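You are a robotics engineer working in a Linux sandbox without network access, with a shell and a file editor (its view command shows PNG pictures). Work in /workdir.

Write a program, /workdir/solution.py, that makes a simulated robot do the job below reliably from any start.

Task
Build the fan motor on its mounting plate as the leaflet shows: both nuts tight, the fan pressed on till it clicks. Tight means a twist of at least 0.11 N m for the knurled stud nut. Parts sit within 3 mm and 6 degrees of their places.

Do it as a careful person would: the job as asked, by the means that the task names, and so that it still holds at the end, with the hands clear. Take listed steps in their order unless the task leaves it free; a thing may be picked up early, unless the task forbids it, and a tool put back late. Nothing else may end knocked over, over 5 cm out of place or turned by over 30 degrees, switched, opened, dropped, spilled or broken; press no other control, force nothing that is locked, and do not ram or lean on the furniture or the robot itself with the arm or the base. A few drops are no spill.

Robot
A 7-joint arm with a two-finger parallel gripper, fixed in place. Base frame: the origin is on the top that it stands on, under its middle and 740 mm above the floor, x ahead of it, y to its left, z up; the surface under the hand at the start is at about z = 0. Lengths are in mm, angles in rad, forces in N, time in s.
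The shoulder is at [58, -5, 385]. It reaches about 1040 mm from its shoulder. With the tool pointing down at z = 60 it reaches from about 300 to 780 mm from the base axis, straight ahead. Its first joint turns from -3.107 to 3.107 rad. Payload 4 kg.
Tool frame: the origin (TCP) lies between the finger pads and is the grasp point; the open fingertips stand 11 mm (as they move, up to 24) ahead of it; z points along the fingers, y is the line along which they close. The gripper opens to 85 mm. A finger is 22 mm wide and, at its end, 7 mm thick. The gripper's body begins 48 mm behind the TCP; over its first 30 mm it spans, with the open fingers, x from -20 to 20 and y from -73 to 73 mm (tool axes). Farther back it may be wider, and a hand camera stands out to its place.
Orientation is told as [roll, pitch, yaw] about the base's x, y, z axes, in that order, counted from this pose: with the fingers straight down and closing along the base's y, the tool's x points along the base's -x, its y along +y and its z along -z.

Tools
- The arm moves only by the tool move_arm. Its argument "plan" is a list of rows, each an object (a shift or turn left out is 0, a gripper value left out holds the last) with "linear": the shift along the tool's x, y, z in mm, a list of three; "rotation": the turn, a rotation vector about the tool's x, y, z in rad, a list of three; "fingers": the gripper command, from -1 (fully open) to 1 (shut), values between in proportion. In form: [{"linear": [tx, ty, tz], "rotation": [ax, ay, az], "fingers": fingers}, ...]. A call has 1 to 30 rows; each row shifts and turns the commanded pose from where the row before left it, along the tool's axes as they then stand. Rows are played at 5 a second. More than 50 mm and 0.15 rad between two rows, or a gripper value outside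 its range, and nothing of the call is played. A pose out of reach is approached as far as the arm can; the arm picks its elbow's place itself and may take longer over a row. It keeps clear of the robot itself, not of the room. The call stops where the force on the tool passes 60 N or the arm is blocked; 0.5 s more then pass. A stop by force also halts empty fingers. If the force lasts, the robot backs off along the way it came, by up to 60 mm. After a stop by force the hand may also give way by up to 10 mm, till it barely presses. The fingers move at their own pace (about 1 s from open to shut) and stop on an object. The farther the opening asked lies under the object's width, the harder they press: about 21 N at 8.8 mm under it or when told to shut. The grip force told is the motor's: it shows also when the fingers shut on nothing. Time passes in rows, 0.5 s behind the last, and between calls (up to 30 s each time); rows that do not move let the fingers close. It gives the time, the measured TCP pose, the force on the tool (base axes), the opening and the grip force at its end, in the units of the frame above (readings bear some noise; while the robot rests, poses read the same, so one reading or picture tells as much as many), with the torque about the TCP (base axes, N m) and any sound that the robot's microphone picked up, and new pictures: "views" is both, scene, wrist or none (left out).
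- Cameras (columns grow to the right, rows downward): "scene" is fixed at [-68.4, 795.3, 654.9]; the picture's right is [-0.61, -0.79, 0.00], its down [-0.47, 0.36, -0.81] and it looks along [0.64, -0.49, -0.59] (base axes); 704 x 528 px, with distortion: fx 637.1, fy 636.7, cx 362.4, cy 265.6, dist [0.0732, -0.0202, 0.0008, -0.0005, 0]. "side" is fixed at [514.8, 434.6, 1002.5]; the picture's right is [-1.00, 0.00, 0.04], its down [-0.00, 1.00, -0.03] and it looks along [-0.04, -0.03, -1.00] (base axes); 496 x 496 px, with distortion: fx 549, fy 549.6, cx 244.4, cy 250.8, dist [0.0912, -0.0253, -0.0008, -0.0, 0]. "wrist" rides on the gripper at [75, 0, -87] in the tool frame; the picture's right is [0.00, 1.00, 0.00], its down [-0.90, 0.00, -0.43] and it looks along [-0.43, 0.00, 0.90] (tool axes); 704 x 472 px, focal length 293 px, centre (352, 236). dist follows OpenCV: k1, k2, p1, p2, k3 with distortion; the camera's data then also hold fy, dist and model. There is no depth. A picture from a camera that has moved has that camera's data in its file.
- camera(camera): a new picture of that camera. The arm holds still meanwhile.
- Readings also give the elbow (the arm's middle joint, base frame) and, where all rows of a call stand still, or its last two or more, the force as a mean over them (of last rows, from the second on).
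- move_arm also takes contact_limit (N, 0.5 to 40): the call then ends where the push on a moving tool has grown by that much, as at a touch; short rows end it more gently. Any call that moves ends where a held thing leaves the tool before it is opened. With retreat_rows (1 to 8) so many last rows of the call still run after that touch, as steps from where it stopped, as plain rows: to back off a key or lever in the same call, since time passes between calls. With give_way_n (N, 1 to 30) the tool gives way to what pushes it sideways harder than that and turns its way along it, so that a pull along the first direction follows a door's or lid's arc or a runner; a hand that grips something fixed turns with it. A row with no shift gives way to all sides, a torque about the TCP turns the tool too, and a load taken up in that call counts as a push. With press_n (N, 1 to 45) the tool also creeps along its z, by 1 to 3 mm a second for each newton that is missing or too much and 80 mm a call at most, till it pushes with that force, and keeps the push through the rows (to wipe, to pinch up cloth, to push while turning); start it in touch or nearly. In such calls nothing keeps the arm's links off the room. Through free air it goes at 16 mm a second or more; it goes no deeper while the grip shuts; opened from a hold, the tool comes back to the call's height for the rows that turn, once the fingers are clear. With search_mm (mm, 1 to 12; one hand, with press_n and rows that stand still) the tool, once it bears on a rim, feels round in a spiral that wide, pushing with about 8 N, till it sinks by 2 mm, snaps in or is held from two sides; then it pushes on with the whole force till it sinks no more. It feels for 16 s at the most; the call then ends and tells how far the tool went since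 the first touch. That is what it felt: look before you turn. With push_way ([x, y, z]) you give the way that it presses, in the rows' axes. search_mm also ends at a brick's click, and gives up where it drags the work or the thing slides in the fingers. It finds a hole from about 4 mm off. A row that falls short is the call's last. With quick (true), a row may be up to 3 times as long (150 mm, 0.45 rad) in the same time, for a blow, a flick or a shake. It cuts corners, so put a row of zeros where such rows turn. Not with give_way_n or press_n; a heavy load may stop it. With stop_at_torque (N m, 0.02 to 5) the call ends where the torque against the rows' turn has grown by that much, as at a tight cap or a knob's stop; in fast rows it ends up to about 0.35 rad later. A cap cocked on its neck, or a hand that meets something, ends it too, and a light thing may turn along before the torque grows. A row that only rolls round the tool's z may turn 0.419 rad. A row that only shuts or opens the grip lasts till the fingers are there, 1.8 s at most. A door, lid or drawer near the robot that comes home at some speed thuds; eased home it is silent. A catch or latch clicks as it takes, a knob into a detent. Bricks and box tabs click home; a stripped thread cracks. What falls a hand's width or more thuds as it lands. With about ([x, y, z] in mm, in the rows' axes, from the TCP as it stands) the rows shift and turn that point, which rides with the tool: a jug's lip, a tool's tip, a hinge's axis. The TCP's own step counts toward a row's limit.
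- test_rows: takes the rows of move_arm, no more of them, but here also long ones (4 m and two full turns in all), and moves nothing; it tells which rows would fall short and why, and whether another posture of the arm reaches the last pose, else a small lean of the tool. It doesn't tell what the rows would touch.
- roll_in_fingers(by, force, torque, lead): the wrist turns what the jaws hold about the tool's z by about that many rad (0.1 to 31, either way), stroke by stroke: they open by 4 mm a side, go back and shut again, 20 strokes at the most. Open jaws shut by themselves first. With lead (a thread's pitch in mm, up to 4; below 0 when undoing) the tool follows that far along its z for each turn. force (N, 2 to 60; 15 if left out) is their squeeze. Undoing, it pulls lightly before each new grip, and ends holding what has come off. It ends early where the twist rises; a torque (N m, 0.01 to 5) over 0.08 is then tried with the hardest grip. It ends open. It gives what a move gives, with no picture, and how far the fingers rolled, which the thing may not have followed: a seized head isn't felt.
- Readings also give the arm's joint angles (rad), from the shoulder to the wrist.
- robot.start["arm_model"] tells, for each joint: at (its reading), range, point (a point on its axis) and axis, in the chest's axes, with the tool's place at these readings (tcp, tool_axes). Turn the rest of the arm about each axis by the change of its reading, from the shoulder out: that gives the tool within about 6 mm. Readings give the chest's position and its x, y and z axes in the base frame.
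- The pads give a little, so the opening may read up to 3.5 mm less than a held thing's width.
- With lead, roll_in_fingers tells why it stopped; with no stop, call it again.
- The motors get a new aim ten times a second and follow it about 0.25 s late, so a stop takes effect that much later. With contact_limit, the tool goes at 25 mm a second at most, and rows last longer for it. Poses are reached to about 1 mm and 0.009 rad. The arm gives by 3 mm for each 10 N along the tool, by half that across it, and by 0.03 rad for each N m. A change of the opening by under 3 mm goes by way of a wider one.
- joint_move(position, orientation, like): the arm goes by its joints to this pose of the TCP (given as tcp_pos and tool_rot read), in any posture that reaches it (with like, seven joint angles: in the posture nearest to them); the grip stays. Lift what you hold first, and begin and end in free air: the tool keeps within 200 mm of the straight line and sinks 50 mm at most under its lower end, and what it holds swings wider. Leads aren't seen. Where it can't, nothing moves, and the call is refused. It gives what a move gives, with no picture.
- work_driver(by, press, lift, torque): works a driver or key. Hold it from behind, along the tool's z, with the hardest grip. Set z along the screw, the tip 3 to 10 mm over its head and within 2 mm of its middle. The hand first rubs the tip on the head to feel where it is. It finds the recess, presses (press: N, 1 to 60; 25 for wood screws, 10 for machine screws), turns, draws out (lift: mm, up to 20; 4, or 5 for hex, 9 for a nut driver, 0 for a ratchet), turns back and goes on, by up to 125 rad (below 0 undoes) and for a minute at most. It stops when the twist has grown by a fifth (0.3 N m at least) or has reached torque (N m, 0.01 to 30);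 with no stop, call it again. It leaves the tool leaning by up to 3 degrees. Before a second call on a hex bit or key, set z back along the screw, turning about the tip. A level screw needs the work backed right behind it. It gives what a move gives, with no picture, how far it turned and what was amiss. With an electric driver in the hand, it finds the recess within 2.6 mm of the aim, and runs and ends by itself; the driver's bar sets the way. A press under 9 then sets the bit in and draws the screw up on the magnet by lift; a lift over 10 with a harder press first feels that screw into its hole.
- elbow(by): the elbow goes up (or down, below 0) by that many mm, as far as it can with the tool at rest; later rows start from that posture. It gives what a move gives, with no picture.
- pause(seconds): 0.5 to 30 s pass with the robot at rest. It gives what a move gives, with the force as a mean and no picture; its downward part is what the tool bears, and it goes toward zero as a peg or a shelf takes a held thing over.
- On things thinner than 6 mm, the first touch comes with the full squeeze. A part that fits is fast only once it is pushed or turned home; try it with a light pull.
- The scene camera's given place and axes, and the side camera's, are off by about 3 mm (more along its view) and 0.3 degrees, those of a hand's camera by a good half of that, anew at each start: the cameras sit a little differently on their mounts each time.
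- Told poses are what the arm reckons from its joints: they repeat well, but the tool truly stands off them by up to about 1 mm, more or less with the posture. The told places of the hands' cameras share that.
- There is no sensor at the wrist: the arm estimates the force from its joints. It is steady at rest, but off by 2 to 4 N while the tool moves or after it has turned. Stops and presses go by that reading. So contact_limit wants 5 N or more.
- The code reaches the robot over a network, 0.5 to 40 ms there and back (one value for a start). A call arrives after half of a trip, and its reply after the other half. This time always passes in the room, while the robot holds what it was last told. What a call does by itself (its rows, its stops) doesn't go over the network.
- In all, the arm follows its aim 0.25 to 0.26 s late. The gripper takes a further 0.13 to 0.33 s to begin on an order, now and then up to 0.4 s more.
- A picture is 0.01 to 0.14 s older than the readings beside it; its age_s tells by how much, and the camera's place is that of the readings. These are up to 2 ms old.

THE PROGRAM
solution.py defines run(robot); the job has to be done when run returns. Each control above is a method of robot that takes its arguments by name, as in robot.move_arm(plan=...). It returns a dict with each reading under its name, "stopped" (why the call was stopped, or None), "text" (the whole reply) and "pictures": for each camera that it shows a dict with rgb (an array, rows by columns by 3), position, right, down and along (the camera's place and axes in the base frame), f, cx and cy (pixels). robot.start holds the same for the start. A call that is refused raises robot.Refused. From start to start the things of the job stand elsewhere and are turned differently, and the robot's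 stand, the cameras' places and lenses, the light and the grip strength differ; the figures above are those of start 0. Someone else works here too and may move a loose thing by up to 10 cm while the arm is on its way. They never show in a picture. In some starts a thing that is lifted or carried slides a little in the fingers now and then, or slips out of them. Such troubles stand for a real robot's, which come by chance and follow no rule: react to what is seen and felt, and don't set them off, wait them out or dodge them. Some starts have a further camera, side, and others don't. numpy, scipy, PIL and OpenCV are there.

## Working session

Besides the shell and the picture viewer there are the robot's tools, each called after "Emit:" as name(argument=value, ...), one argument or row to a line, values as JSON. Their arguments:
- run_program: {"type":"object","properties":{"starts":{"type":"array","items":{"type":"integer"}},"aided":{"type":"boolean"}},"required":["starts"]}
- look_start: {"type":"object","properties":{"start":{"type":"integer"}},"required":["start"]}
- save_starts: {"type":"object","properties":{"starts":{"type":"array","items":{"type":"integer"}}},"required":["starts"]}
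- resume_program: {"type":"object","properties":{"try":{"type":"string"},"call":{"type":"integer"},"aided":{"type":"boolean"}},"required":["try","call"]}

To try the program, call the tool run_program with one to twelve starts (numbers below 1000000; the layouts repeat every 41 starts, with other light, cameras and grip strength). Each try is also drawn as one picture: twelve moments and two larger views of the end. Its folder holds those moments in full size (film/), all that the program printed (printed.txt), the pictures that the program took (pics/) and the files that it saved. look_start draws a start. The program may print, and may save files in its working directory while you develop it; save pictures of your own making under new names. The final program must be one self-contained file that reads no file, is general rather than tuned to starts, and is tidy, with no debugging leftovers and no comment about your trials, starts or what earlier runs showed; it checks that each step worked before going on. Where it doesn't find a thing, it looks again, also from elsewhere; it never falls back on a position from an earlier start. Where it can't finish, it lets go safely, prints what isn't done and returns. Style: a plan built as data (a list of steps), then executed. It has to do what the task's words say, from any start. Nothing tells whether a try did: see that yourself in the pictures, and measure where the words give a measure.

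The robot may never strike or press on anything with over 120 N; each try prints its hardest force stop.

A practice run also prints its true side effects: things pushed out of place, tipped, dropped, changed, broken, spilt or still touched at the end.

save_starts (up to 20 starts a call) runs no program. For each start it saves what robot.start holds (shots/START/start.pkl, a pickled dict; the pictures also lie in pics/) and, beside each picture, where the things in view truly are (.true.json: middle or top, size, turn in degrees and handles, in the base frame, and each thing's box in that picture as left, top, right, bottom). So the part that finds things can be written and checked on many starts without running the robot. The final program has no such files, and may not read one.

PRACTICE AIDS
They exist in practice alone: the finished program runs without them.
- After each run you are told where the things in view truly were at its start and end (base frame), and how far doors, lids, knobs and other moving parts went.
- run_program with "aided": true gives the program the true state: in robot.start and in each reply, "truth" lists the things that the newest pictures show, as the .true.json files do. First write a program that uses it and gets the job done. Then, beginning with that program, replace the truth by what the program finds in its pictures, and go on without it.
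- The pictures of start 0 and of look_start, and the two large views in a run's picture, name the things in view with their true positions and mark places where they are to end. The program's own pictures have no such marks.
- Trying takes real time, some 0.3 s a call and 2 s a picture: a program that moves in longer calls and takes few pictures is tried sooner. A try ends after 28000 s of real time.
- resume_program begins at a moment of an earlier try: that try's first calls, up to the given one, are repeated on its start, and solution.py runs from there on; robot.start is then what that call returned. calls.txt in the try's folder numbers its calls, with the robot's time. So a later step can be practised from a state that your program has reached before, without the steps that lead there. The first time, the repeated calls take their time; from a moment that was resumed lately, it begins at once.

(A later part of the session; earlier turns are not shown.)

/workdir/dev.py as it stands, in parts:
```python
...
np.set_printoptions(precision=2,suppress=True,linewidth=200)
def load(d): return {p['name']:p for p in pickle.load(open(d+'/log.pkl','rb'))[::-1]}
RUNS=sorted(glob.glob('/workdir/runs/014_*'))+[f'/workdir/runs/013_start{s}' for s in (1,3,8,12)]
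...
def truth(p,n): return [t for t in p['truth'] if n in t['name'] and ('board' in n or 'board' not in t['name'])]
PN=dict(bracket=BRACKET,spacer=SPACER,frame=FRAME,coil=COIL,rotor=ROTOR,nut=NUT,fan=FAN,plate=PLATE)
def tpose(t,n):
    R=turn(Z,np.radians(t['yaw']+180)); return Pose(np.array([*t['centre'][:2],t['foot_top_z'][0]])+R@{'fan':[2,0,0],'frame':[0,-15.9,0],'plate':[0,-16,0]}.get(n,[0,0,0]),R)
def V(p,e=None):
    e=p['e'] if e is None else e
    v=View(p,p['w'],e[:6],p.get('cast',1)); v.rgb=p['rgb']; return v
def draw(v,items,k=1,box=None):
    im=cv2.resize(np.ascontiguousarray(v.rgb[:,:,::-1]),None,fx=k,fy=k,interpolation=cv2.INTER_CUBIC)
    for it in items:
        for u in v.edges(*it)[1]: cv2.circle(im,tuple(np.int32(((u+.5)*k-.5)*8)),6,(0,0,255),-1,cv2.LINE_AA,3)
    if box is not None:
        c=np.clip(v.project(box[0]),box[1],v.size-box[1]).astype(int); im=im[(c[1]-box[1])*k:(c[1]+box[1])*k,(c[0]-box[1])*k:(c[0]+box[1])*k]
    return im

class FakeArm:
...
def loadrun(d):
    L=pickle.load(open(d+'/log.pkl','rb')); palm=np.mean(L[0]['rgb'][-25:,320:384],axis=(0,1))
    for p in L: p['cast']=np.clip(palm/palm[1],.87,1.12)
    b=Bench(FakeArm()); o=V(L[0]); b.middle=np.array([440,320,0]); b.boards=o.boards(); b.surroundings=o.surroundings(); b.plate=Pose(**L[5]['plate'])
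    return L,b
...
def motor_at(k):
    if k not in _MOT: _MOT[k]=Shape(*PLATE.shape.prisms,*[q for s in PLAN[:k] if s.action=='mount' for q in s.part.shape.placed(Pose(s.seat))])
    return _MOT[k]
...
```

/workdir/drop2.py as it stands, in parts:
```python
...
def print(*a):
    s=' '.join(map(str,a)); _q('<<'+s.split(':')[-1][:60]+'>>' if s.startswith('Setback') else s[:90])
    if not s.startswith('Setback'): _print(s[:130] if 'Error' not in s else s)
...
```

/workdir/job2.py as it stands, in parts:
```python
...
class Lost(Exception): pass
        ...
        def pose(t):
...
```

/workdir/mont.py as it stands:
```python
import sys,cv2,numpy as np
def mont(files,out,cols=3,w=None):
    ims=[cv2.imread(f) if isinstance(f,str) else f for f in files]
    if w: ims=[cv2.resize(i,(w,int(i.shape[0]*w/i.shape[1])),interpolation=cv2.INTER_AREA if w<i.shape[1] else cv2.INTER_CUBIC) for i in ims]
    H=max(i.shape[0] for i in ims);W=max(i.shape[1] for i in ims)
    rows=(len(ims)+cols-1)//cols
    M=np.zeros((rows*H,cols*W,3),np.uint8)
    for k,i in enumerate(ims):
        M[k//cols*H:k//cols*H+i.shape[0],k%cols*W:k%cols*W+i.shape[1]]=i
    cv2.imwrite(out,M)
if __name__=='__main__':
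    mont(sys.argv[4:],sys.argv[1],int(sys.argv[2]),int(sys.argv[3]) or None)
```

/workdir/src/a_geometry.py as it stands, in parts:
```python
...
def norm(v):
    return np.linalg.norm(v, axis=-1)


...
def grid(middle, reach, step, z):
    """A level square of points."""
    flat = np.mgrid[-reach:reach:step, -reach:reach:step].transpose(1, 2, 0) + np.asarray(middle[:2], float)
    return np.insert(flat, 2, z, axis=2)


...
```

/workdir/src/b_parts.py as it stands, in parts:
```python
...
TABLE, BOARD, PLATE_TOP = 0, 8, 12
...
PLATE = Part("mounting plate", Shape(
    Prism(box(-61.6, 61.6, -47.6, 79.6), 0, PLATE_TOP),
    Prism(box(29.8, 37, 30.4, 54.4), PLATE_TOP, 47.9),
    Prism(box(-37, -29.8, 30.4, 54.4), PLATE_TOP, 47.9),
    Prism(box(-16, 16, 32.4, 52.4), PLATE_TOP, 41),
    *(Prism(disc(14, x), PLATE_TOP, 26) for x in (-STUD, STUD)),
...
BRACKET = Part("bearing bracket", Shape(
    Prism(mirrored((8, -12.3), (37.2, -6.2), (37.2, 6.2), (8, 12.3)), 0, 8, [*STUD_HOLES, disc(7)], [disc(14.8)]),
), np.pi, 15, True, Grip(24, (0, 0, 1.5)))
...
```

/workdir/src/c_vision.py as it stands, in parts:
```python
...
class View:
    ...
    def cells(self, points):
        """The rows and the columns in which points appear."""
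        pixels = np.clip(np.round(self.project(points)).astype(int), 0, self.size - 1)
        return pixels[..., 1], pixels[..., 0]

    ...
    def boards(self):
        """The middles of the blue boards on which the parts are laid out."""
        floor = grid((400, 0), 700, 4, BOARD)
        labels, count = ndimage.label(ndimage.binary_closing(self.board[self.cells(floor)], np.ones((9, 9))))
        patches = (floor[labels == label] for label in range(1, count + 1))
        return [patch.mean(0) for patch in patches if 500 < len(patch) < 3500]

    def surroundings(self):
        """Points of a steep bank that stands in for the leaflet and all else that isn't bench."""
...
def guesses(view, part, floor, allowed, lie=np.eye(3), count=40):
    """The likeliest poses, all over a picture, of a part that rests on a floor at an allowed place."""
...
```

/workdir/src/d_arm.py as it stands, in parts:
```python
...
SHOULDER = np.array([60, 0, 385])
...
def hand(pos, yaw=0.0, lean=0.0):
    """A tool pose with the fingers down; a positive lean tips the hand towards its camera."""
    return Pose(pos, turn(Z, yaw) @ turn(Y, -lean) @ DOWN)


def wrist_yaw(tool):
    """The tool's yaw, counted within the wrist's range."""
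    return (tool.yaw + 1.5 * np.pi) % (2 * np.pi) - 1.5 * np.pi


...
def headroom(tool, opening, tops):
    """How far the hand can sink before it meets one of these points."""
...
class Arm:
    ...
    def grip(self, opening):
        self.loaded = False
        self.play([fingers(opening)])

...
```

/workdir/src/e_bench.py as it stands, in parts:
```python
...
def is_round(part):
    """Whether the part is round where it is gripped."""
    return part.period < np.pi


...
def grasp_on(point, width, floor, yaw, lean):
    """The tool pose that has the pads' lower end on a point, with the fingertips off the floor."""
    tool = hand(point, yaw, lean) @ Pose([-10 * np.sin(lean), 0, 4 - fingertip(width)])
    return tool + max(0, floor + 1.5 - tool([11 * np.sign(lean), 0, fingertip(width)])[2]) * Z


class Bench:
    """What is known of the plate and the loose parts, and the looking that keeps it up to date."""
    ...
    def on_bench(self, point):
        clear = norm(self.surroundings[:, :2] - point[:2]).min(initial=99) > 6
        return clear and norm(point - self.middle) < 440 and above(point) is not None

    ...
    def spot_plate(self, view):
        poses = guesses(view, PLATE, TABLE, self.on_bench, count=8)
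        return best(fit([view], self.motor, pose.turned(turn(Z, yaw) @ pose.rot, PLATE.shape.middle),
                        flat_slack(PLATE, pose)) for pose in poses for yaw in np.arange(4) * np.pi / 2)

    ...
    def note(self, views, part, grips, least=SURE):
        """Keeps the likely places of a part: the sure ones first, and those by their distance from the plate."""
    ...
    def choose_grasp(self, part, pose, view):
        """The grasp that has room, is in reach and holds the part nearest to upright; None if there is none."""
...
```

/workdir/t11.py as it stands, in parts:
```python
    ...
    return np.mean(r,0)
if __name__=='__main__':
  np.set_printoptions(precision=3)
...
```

View /workdir/v/a.png

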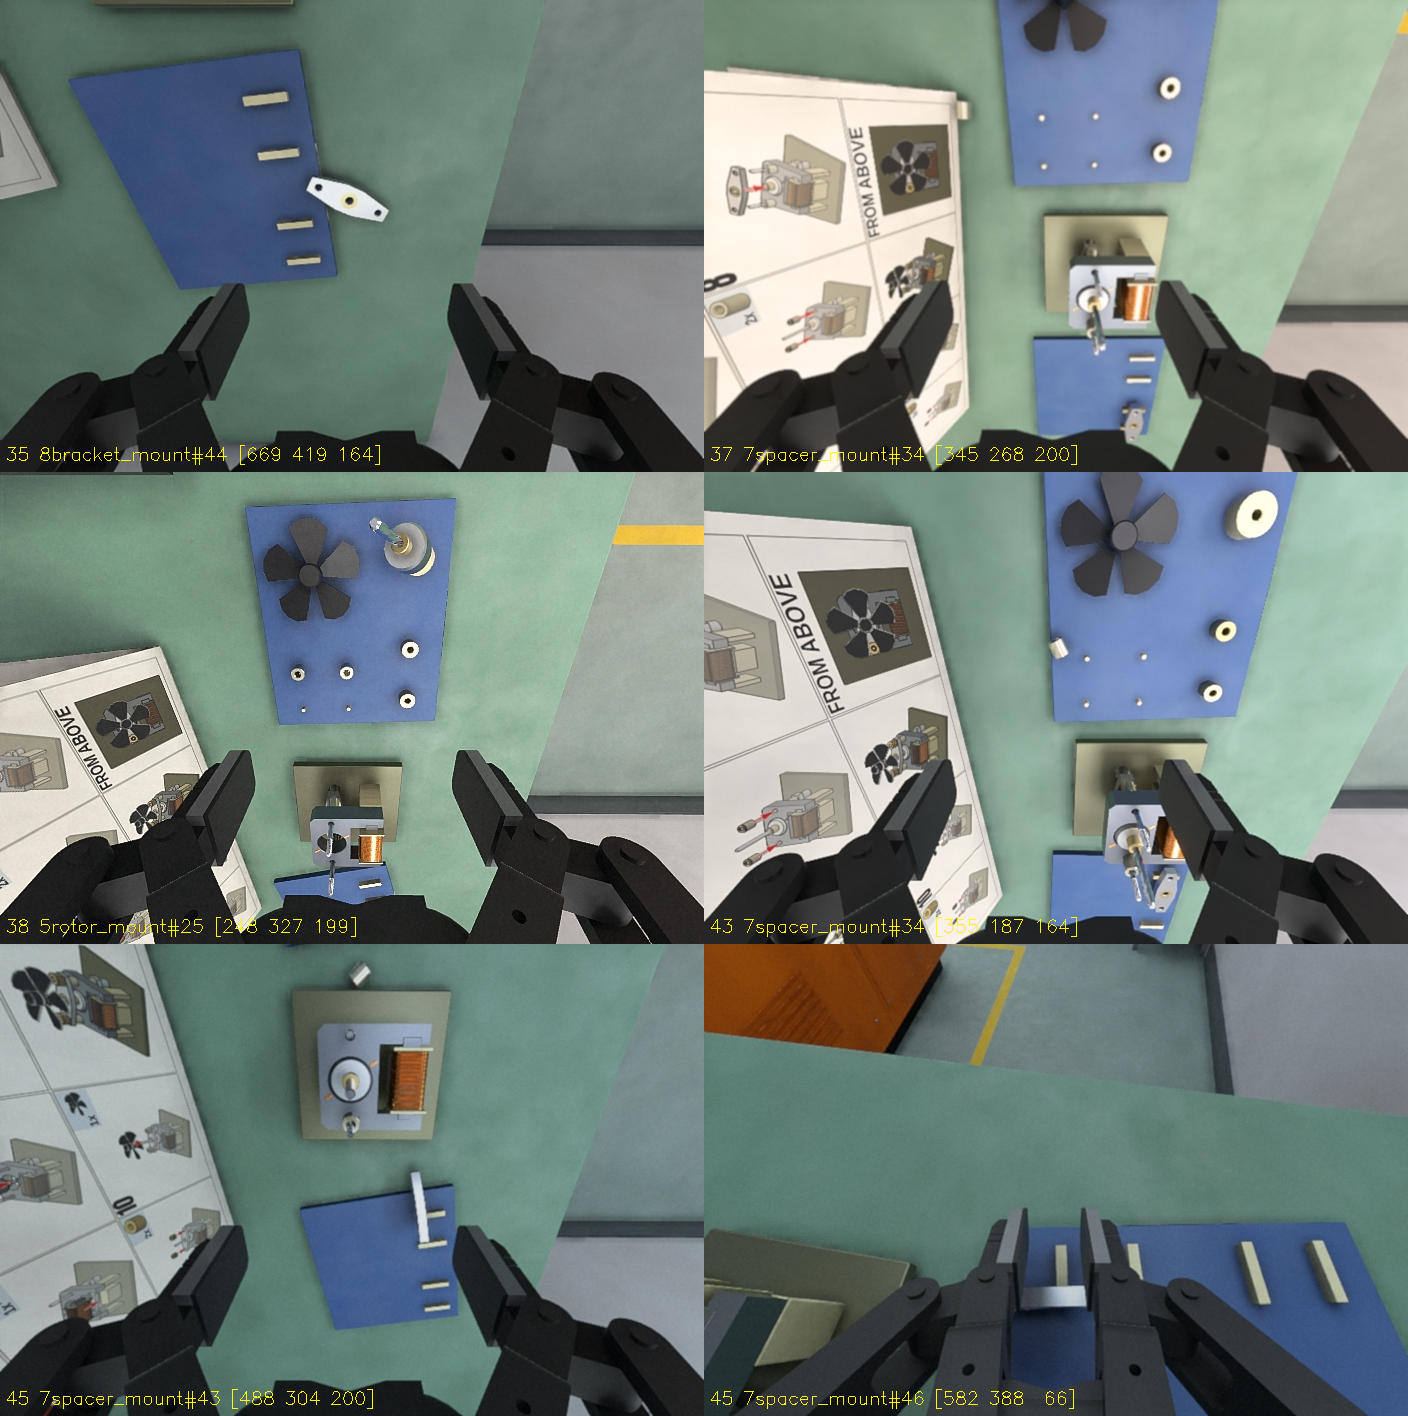

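```bash
cd /workdir && cat > t26.py <<'E'
from dev import *
L,b=loadrun('runs/024_start45'); last=None
for p in L:
    T=[(t['centre'],t['yaw'],t['tilt']) for t in truth(p,'bracket') if t['centre'][0]>520]
    if T and T!=last: print(p['name'],T); last=T
E
python3 t26.py; ls runs/024_start45/film; awk '/===== 3frame/{f=1} f' runs/024_start45/trace.txt | head -14 | cut -c1-200; python3 mont.py v/a.png 3 470 runs/024_start45/film/*0[6-9]*  runs/024_start41/film/*09* runs/024_start44/film/*1[0]*
```

```text
survey#0 [([708.0, 412.0, 19.0], -170.0, 0), ([606.0, 394.0, 19.0], -170.0, 0)]
0bracket_mount#8 [([708.0, 412.0, 19.0], -170.0, 0), ([570.0, 375.0, 22.0], -170.0, 90)]
0bracket_mount#11 [([570.0, 375.0, 22.0], -170.0, 90)]
7spacer_mount#47 [([563.0, 364.0, 20.0], -173.0, 90)]
7spacer_mount#52 [([561.0, 362.0, 20.0], -172.0, 90)]
7spacer_mount#66 [([559.0, 360.0, 20.0], -171.0, 90)]
7spacer_mount#68 [([556.0, 360.0, 20.0], -172.0, 90)]
7spacer_mount#77 [([554.0, 359.0, 20.0], -171.0, 90)]
00_0s.png
01_39s.png
02_99s.png
03_125s.png
04_157s.png
05_198s.png
06_278s.png
07_346s.png
08_426s.png
09_527s.png
10_731s.png
11_818s.png
===== 3frame_mount
162 287.8 13  [721.3, 322.2, 163.8] [-0.004, -0.098, -0.007] e [-0.6 -1.4 -1.2] F [-0.5, -0.1, -1.4] [-0.05, -0.06, 0.0] w 85.2 0.1 
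163 pic 3frame_mount#27
165 290.1 4  [724.5, 306.6, 164.3] [0.005, -0.059, 0.175] e [ 0.3 -0.2 -0.7] F [-0.4, 1.0, -1.0] [-0.17, 0.09, -0.11] w 52.4 0.0 
166 291.6 5  [724.3, 306.1, 65.7] [0.003, -0.058, 0.182] e [ 0.1 -0.7 -0.6] F [0.4, 0.1, 0.2] [0.03, 0.19, -0.02] w 52.4 0.1 
167 pic 3frame_mount#28
169 293.7 4  [723.9, 306.8, 66.2] [0.003, -0.058, 0.182] e [-0.2 -0.1 -0.1] F [0.2, -0.6, -0.2] [0.13, 0.19, -0.02] w 52.4 0.0 
170 295.6 7 {'contact_limit': 10} [723.8, 306.3, 33.4] [0.003, -0.058, 0.182] e [-0.3 -0.6  0.1] F [-0.2, 0.2, 0.2] [-0.07, -0.1, 0.09] w 52.4 0.0 
171 297.5 1  [724.0, 306.5, 33.0] [0.003, -0.059, 0.182] e [-0.1 -0.4 -0.3] F [0.3, 0.7, 0.1] [-0.19, -0.19, 0.12] w 41.9 37.1 
172 299.0 5  [723.2, 306.4, 58.7] [0.002, -0.058, 0.181] e [-0.9 -0.5  0.4] F [0.2, 0.0, -4.4] [-0.04, -0.03, 0.09] w 41.9 37.4 
173 300.3 4  [723.4, 306.6, 165.6] [0.002, -0.058, 0.181] e [-0.7 -0.3  0.6] F [-0.4, -0.8, -5.5] [0.03, -0.15, -0.12] w 41.9 37.6 
175 303.1 11  [439.2, 303.2, 165.8] [-0.002, -0.058, 0.003] e [0.2 0.3 0.8] F [-0.3, 0.5, -4.8] [-0.18, -0.14, -0.02] w 41.9 37.7 
176 304.2 3  [439.1, 303.2, 142.6] [-0.002, -0.056, 0.003] e [ 0.1  0.3 -0.4] F [0.2, 0.4, -2.8] [-0.19, -0.1, 0.01] w 41.9 37.4 
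177 pic 3frame_mount#29
```

View /workdir/v/a.png

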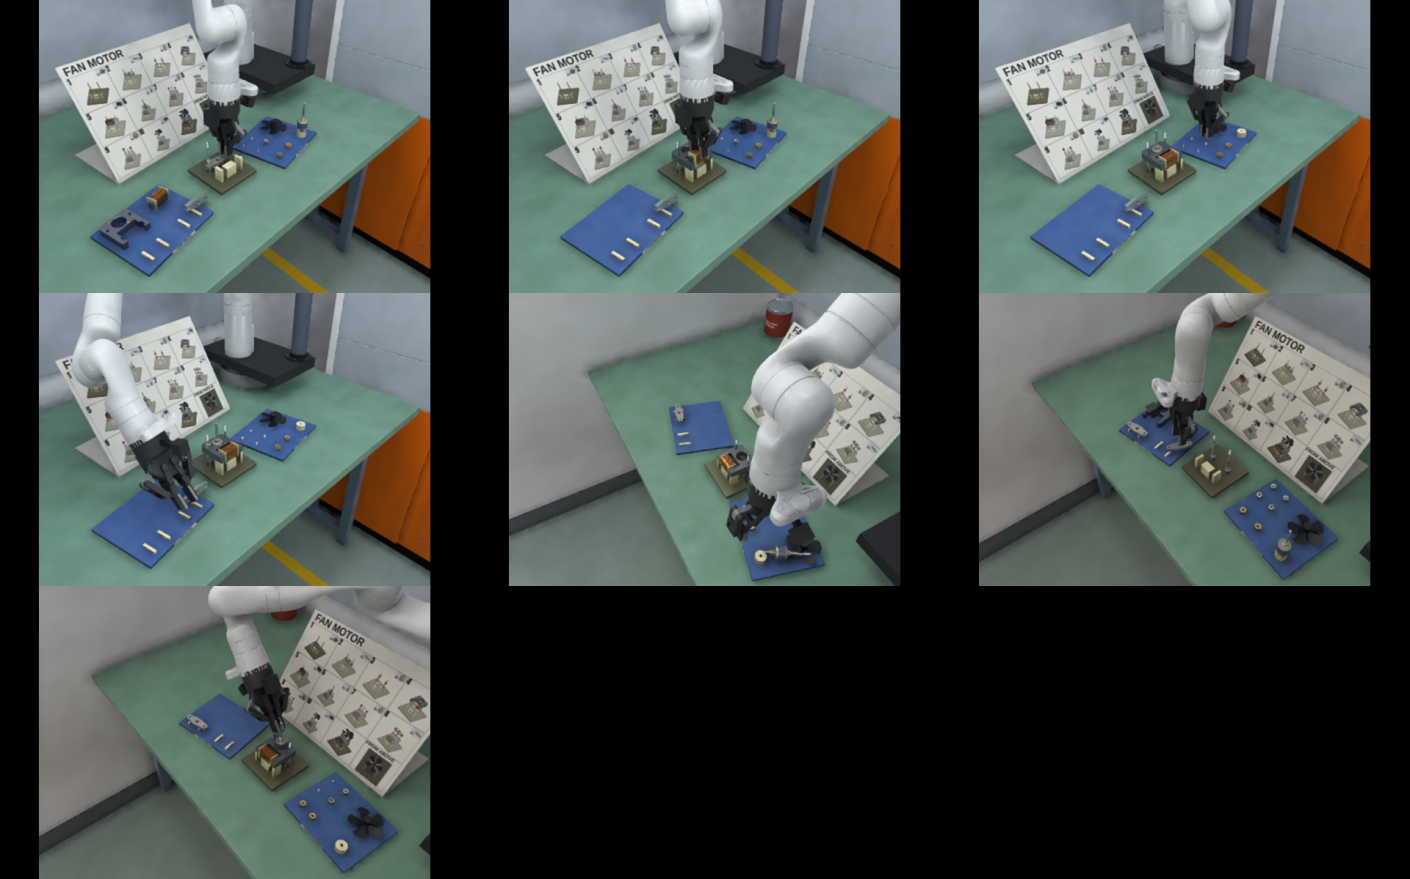

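```bash
cd /workdir && cat > t27.py <<'E'
from dev import *
L,b=loadrun('runs/024_start35'); p=[p for p in L if p['name'].endswith('#44')][0]; b.motor=motor_at(8); v=V(p)
b.note([v],BRACKET,[BRACKET.grip],.4); m=b.sighted[0][1]; print(m.score,m.pose.pos,m.pose.yaw,m.pose.tilt)
g=b.choose_grasp(BRACKET,m.pose,v); print(g and (g.pos,wrist_yaw(g),g.tilt,norm(g([0,0,-309.5])-SHOULDER)))
for yaw in (m.pose.yaw,m.pose.yaw+np.pi):
    print([ (l,int(norm(grasp_on(m.pose.pos,24,0,yaw,l)([0,0,-309.5])-SHOULDER))) for l in (-.9,-.65,-.4,-.2,0,.2,.4)], wrist_yaw(hand([0,0,0],yaw)))
# normal grasps vs bank
for d in sorted(glob.glob('runs/02[14]_*')):
    L,b=loadrun(d); out=[]
    for n in ('spacer','frame','coil','fan','rotor'):
        part=PN[n]; hs=[headroom(grasp_on(tpose(t,n)(part.grip.point),part.grip.width,8,0 if is_round(part) else tpose(t,n).yaw,0),part.grip.width+10,b.surroundings) for t in truth(L[0],n)]
        out.append(min(hs,default=999))
    print(d[5:],np.round(out),end='; ')
E
python3 t27.py; grep -h "fall short" -r runs/024_start35/printed.txt | head -3; grep -c test_rows runs/024_start35/calls.txt;  grep -A2 "contact_limit" runs/024_start38/trace.txt | grep stopped | tail -6 | cut -c1-170
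```

```text
0.7488361938346227 [686.41 418.25   8.  ] 1.1321184982521912 1.4901161193847656e-08
(array([685.8 , 416.96,  34.93]), np.float64(-2.0094741553376014), np.float64(3.001592653589793), np.float64(716.7171676884489))
[(-0.9, 992), (-0.65, 931), (-0.4, 865), (-0.2, 810), (0, 754), (0.2, 701), (0.4, 653)] 1.1321184982521917
[(-0.9, 576), (-0.65, 605), (-0.4, 653), (-0.2, 701), (0, 754), (0.2, 810), (0.4, 865)] -2.0094741553376014
021_start14 [inf inf inf inf inf]; 021_start15 [inf inf inf inf inf]; 021_start16 [inf inf inf inf inf]; 86
197 374.8 6 {'contact_limit': 10} [157.9, 294.7, 58.5] [0.001, 0.035, -1.653] e [ 0.6 -0.2 14.5] F [0.2, 1.5, 2.3] [-0.2, 0.0, -0.12] w 16.5 0.7 ["stopped in row 5: the f
198 376.1 8 {'contact_limit': 10} [157.9, 295.0, 58.5] [0.003, 0.037, -1.655] e [ 0.6  0.1 14.5] F [0.3, -0.5, 1.1] [0.07, -0.08, 0.13] w 16.5 0.1 ["stopped in row 4: the
214 407.6 6 {'contact_limit': 10} [157.7, 294.2, 58.9] [-0.002, 0.04, -1.642] e [ 0.3 -0.3 14.9] F [-0.4, -0.8, 2.7] [-0.16, 0.0, 0.11] w 16.5 0.0 ["stopped in row 5: the
215 408.9 8 {'contact_limit': 10} [158.2, 294.3, 58.8] [0.002, 0.04, -1.642] e [ 0.8 -0.2 14.8] F [0.2, -0.3, 1.0] [0.12, -0.17, 0.02] w 16.5 0.2 ["stopped in row 4: the 
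231 439.6 6 {'contact_limit': 10} [158.2, 294.6, 58.6] [0.002, 0.035, -1.639] e [ 0.7 -0.2 14.6] F [-1.0, -0.4, 1.9] [0.13, -0.14, -0.01] w 16.5 0.0 ["stopped in row 5: t
232 440.9 8 {'contact_limit': 10} [158.2, 295.1, 58.6] [0.006, 0.038, -1.641] e [ 0.7  0.3 14.6] F [0.0, -0.6, 0.9] [0.17, -0.1, -0.16] w 16.5 0.1 ["stopped in row 4: theTraceback (most recent call last):
  File "/workdir/t27.py", line 9, in <module>
    L,b=loadrun(d); out=[]
        ~~~~~~~^^^
  File "/workdir/dev.py", line 30, in loadrun
    b=Bench(FakeArm()); o=V(L[0]); b.middle=np.array([440,320,0]); b.boards=o.boards(); b.surroundings=o.surroundings(); b.plate=Pose(**L[5]['plate'])
                                                                                                                                 ~~~~^^^^^^^^^^^^^^^^^
TypeError: dev.Pose() argument after ** must be a mapping, not NoneType
```

```bash
cd /workdir && sed -i "s/b.plate=Pose(\*\*L\[5\]\['plate'\])/b.plate=Pose(**next(p['plate'] for p in L if p['plate']))/" dev.py; head -24 runs/021_start26/trace.txt | cut -c1-120; cat > t28.py <<'E'
from dev import *
L,b=loadrun('runs/021_start26')
v=V(L[0]); b.middle=np.mean(b.boards,0); m=b.spot_plate(v); print(m.score,m.pose.pos,m.pose.yaw,len(b.surroundings),truth(L[0],'plate'))
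mont([draw(v,[(PLATE.shape,m.pose)]),L[1]['rgb'][:,:,::-1]],'v/a.png',2)
E
python3 t28.py; sed -i '2,6d' t27.py; python3 t27.py
```

```text
1 1.3 3  [135.3, 439.0, 390.3] [0.002, 0.002, -0.002] e [-0.5 -0.4  0.3] F [0.3, -1.4, -1.9] [0.16, 0.17, 0.09] w 85.3 0
2 4.9 0 {'position': [453.25611102855953, 330.3376385628102, 380.0], 'orientation': [0, 0, -1.5707963267948966], 'like':
3 6.3 4  [452.9, 305.7, 339.6] [0.002, 0.0, -1.569] e [-0.4  0.4 -0.4] F [3.6, 0.4, 1.7] [-0.48, 0.32, 0.04] w 85.3 0.0 
4 pic survey#0
5 22.0 10  [640.9, 281.5, 149.4] [-0.004, -0.003, -1.576] e [-0.9  0.9 -0.4] F [2.1, 0.9, -0.2] [-0.74, 0.16, 0.11] w 85
6 pic survey#1
7 26.5 19  [626.1, 296.1, 150.3] [-0.004, 0.0, 3.14] e [-0.7  0.4  0.4] F [3.9, 1.3, 2.4] [-0.91, 0.26, 0.1] w 85.3 0.1 
8 pic survey#2
9 33.1 30  [654.5, 295.6, 149.7] [0.003, 0.002, -0.271] e [-2.3 -0.1 -0.4] F [0.2, 0.6, -0.8] [-0.22, 0.04, -0.06] w 85.
10 35.0 7  [657.1, 296.2, 149.7] [0.005, 0.004, -0.002] e [ 0.3  0.5 -0.4] F [-0.9, -0.1, -0.4] [-0.01, -0.15, 0.22] w 8
11 pic survey#3
12 37.6 7  [657.2, 296.7, 339.8] [0.005, 0.005, 0.0] e [ 0.3  0.8 -0.2] F [0.7, 1.2, -1.9] [-0.27, 0.12, 0.05] w 85.3 0.
13 42.2 20  [429.5, 267.7, 340.1] [-0.004, 0.002, -1.574] e [0.2 0.1 0.1] F [4.6, 2.0, 1.3] [-0.94, 0.43, 0.08] w 85.3 0
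14 pic survey#4
15 60.7 7  [440.4, 306.1, 149.5] [0.002, -0.002, -1.572] e [ 0.2 -0.6 -0.5] F [3.3, 3.4, 2.7] [-1.08, 0.26, 0.24] w 85.3
16 pic survey#5
17 65.1 19  [425.1, 322.0, 150.1] [-0.001, 0.004, -3.14] e [-0.   0.3  0.1] F [4.4, 2.8, 0.4] [-1.15, 0.44, 0.06] w 85.3
18 pic survey#6
19 71.8 30  [453.1, 321.6, 149.4] [-0.002, 0.0, -0.267] e [-2.  -0.1 -0.6] F [0.1, 1.2, -1.2] [-0.23, 0.08, 0.08] w 85.3
20 73.7 7  [455.7, 321.5, 150.2] [-0.002, -0.002, 0.0] e [ 0.6 -0.2  0.2] F [1.3, -1.6, -0.9] [0.08, 0.24, 0.03] w 85.3 
21 pic survey#7
22 76.5 8  [252.8, 328.6, 200.2] [-0.002, -0.003, 0.0] e [ 0.4 -0.5  0.2] F [0.8, 0.9, -0.9] [-0.17, 0.25, 0.04] w 85.3 
23 pic survey#8
24 80.4 16  [678.0, 315.0, 199.6] [-0.002, 0.0, 0.0] e [-0.1  0.2 -0.4] F [0.8, -0.3, 0.2] [-0.1, 0.08, 0.0] w 85.3 0.1 
0.4752239155005697 [642.78 312.72   0.  ] 3.073225877282786 6385 [{'name': 'motor mounting plate', 'centre': [440.0, 320.0, 52.0], 'size': [124.0, 128.0, 104.0], 'yaw': 180.0, 'tilt': 0, 'foot_top_z': [0.0, 104.0]}]
021_start14 [inf inf inf inf inf]; 021_start15 [inf inf inf inf inf]; 021_start16 [inf inf inf inf inf]; 021_start26 [59. inf inf inf inf]; 021_start27 [inf inf inf inf inf]; 021_start28 [inf inf inf inf inf]; 021_start30 [inf inf inf inf inf]; 021_start31 [35. inf inf inf inf]; 021_start32 [inf inf inf inf inf]; 021_start33 [inf inf inf inf inf]; 021_start34 [inf inf inf inf inf]; 021_start9 [47. inf inf inf inf]; 024_start35 [inf inf inf inf inf]; 024_start36 [inf inf inf inf inf]; 024_start37 [inf inf inf inf inf]; 024_start38 [inf inf inf inf inf]; 024_start39 [inf inf inf inf inf]; 024_start40 [inf inf inf inf inf]; 024_start41 [inf inf inf inf inf]; 024_start42 [47. inf inf inf inf]; 024_start43 [inf inf inf inf inf]; 024_start44 [71. inf inf inf inf]; 024_start45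 [inf inf inf inf inf]; 024_start46 [inf inf inf inf inf]; 
```

View /workdir/v/a.png

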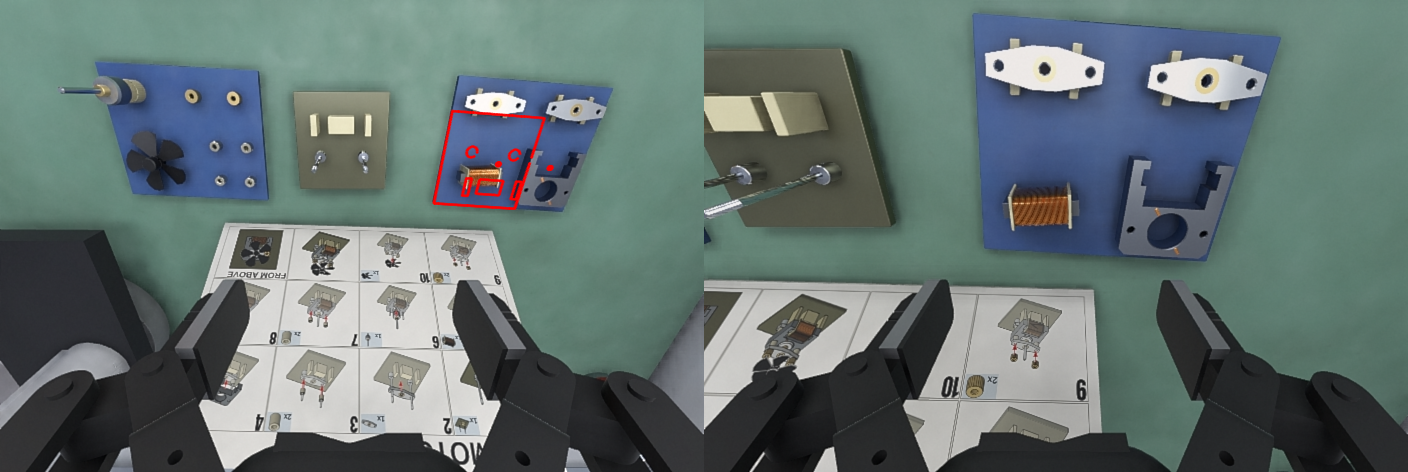

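```bash
cd /workdir && python3 - <<'E'
p='src/e_bench.py'; s=open(p).read()
s=s.replace('''        poses = guesses(view, PLATE, TABLE, self.on_bench, count=8)
''','''        def allowed(point):
            return view.board[view.cells(grid(point, 45, 6, TABLE))].mean() < 0.3 and self.on_bench(point)

        poses = guesses(view, PLATE, TABLE, allowed, count=8)
''')
open(p,'w').write(s)
E
cat > t28.py <<'E'
from dev import *
from multiprocessing import Pool
def f(d):
    L=pickle.load(open(d+'/log.pkl','rb'))[:1]; palm=np.mean(L[0]['rgb'][-25:,320:384],axis=(0,1)); p=L[0]; p['cast']=np.clip(palm/palm[1],.87,1.12)
    v=V(p,np.zeros(6)); b=Bench(FakeArm()); b.boards=v.boards(); b.surroundings=v.surroundings(); b.middle=np.mean(b.boards,0)
    t=tpose(truth(p,'plate')[0],'plate')
    def allowed(point): return v.board[v.cells(grid(point, 45, 6, TABLE))].mean() < 0.3 and b.on_bench(point)
    G=guesses(v,PLATE,TABLE,allowed,count=30); r=[i for i,g in enumerate(G) if norm(g(PLATE.shape.middle)-t(PLATE.shape.middle))<8]
    m=b.spot_plate(v); return '%s r%s %.2f e%.0f g%.2f'%(d[5:].replace('_start',':'),r[:1],m.score,norm(m.pose.pos-t.pos),v.ground[v.cells(grid(t(PLATE.shape.middle),45,6,12))].mean())
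if __name__=='__main__':
    D={d.split('start')[1]:d for d in sorted(glob.glob('runs/01[49]_*')+glob.glob('runs/02[014]_*'))}
    print('; '.join(Pool(2).map(f,D.values())))
E
time python3 t28.py
```

```text
014:10 r[0] 0.76 e1 g0.00; 014:11 r[0] 0.76 e1 g0.00; 014:13 r[0] 0.62 e2 g0.00; 021:14 r[0] 0.77 e0 g0.00; 014:2 r[0] 0.79 e2 g0.00; 014:29 r[0] 0.82 e0 g0.00; 021:34 r[0] 0.89 e2 g0.00; 014:4 r[0] 0.80 e1 g0.00; 014:5 r[0] 0.78 e2 g0.00; 014:6 r[0] 0.84 e3 g0.00; 014:7 r[0] 0.79 e1 g0.00; 021:9 r[0] 0.69 e2 g0.00; 021:15 r[0] 0.82 e1 g0.00; 021:16 r[0] 0.75 e1 g0.00; 019:17 r[0] 0.80 e2 g0.00; 019:18 r[0] 0.72 e2 g0.00; 019:19 r[0] 0.83 e2 g0.00; 019:20 r[0] 0.73 e1 g0.00; 020:21 r[0] 0.80 e3 g0.00; 020:22 r[0] 0.86 e2 g0.00; 020:23 r[0] 0.75 e4 g0.00; 020:24 r[0] 0.84 e4 g0.00; 020:25 r[0] 0.83 e3 g0.00; 021:26 r[0] 0.85 e3 g0.00; 021:27 r[0] 0.71 e2 g0.00; 021:28 r[0] 0.83 e1 g0.00; 021:30 r[0] 0.78 e4 g0.00; 021:31 r[0] 0.73 e1 g0.00; 021:32 r[0] 0.72 e4 g0.00; 021:33 r[0] 0.81 e2 g0.00; 024:35 r[0] 0.74 e3 g0.00; 024:36 r[0] 0.80 e1 g0.00; 024:37 r[0] 0.71 e1 g0.00; 024:38 r[0] 0.80 e2 g0.00; 024:39 r[0] 0.70 e1 g0.00; 024:40 r[0] 0.76 e4 g0.00; 024:41 r[0] 0.86 e3 g0.00; 024:42 r[0] 0.80 e1 g0.00; 024:43 r[0] 0.81 e4 g0.00; 024:44 r[0] 0.80 e3 g0.00; 024:45 r[0] 0.70 e2 g0.00; 024:46 r[0] 0.71 e2 g0.00
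real	6m17.297s
user	10m35.682s
sys	0m3.075s
```

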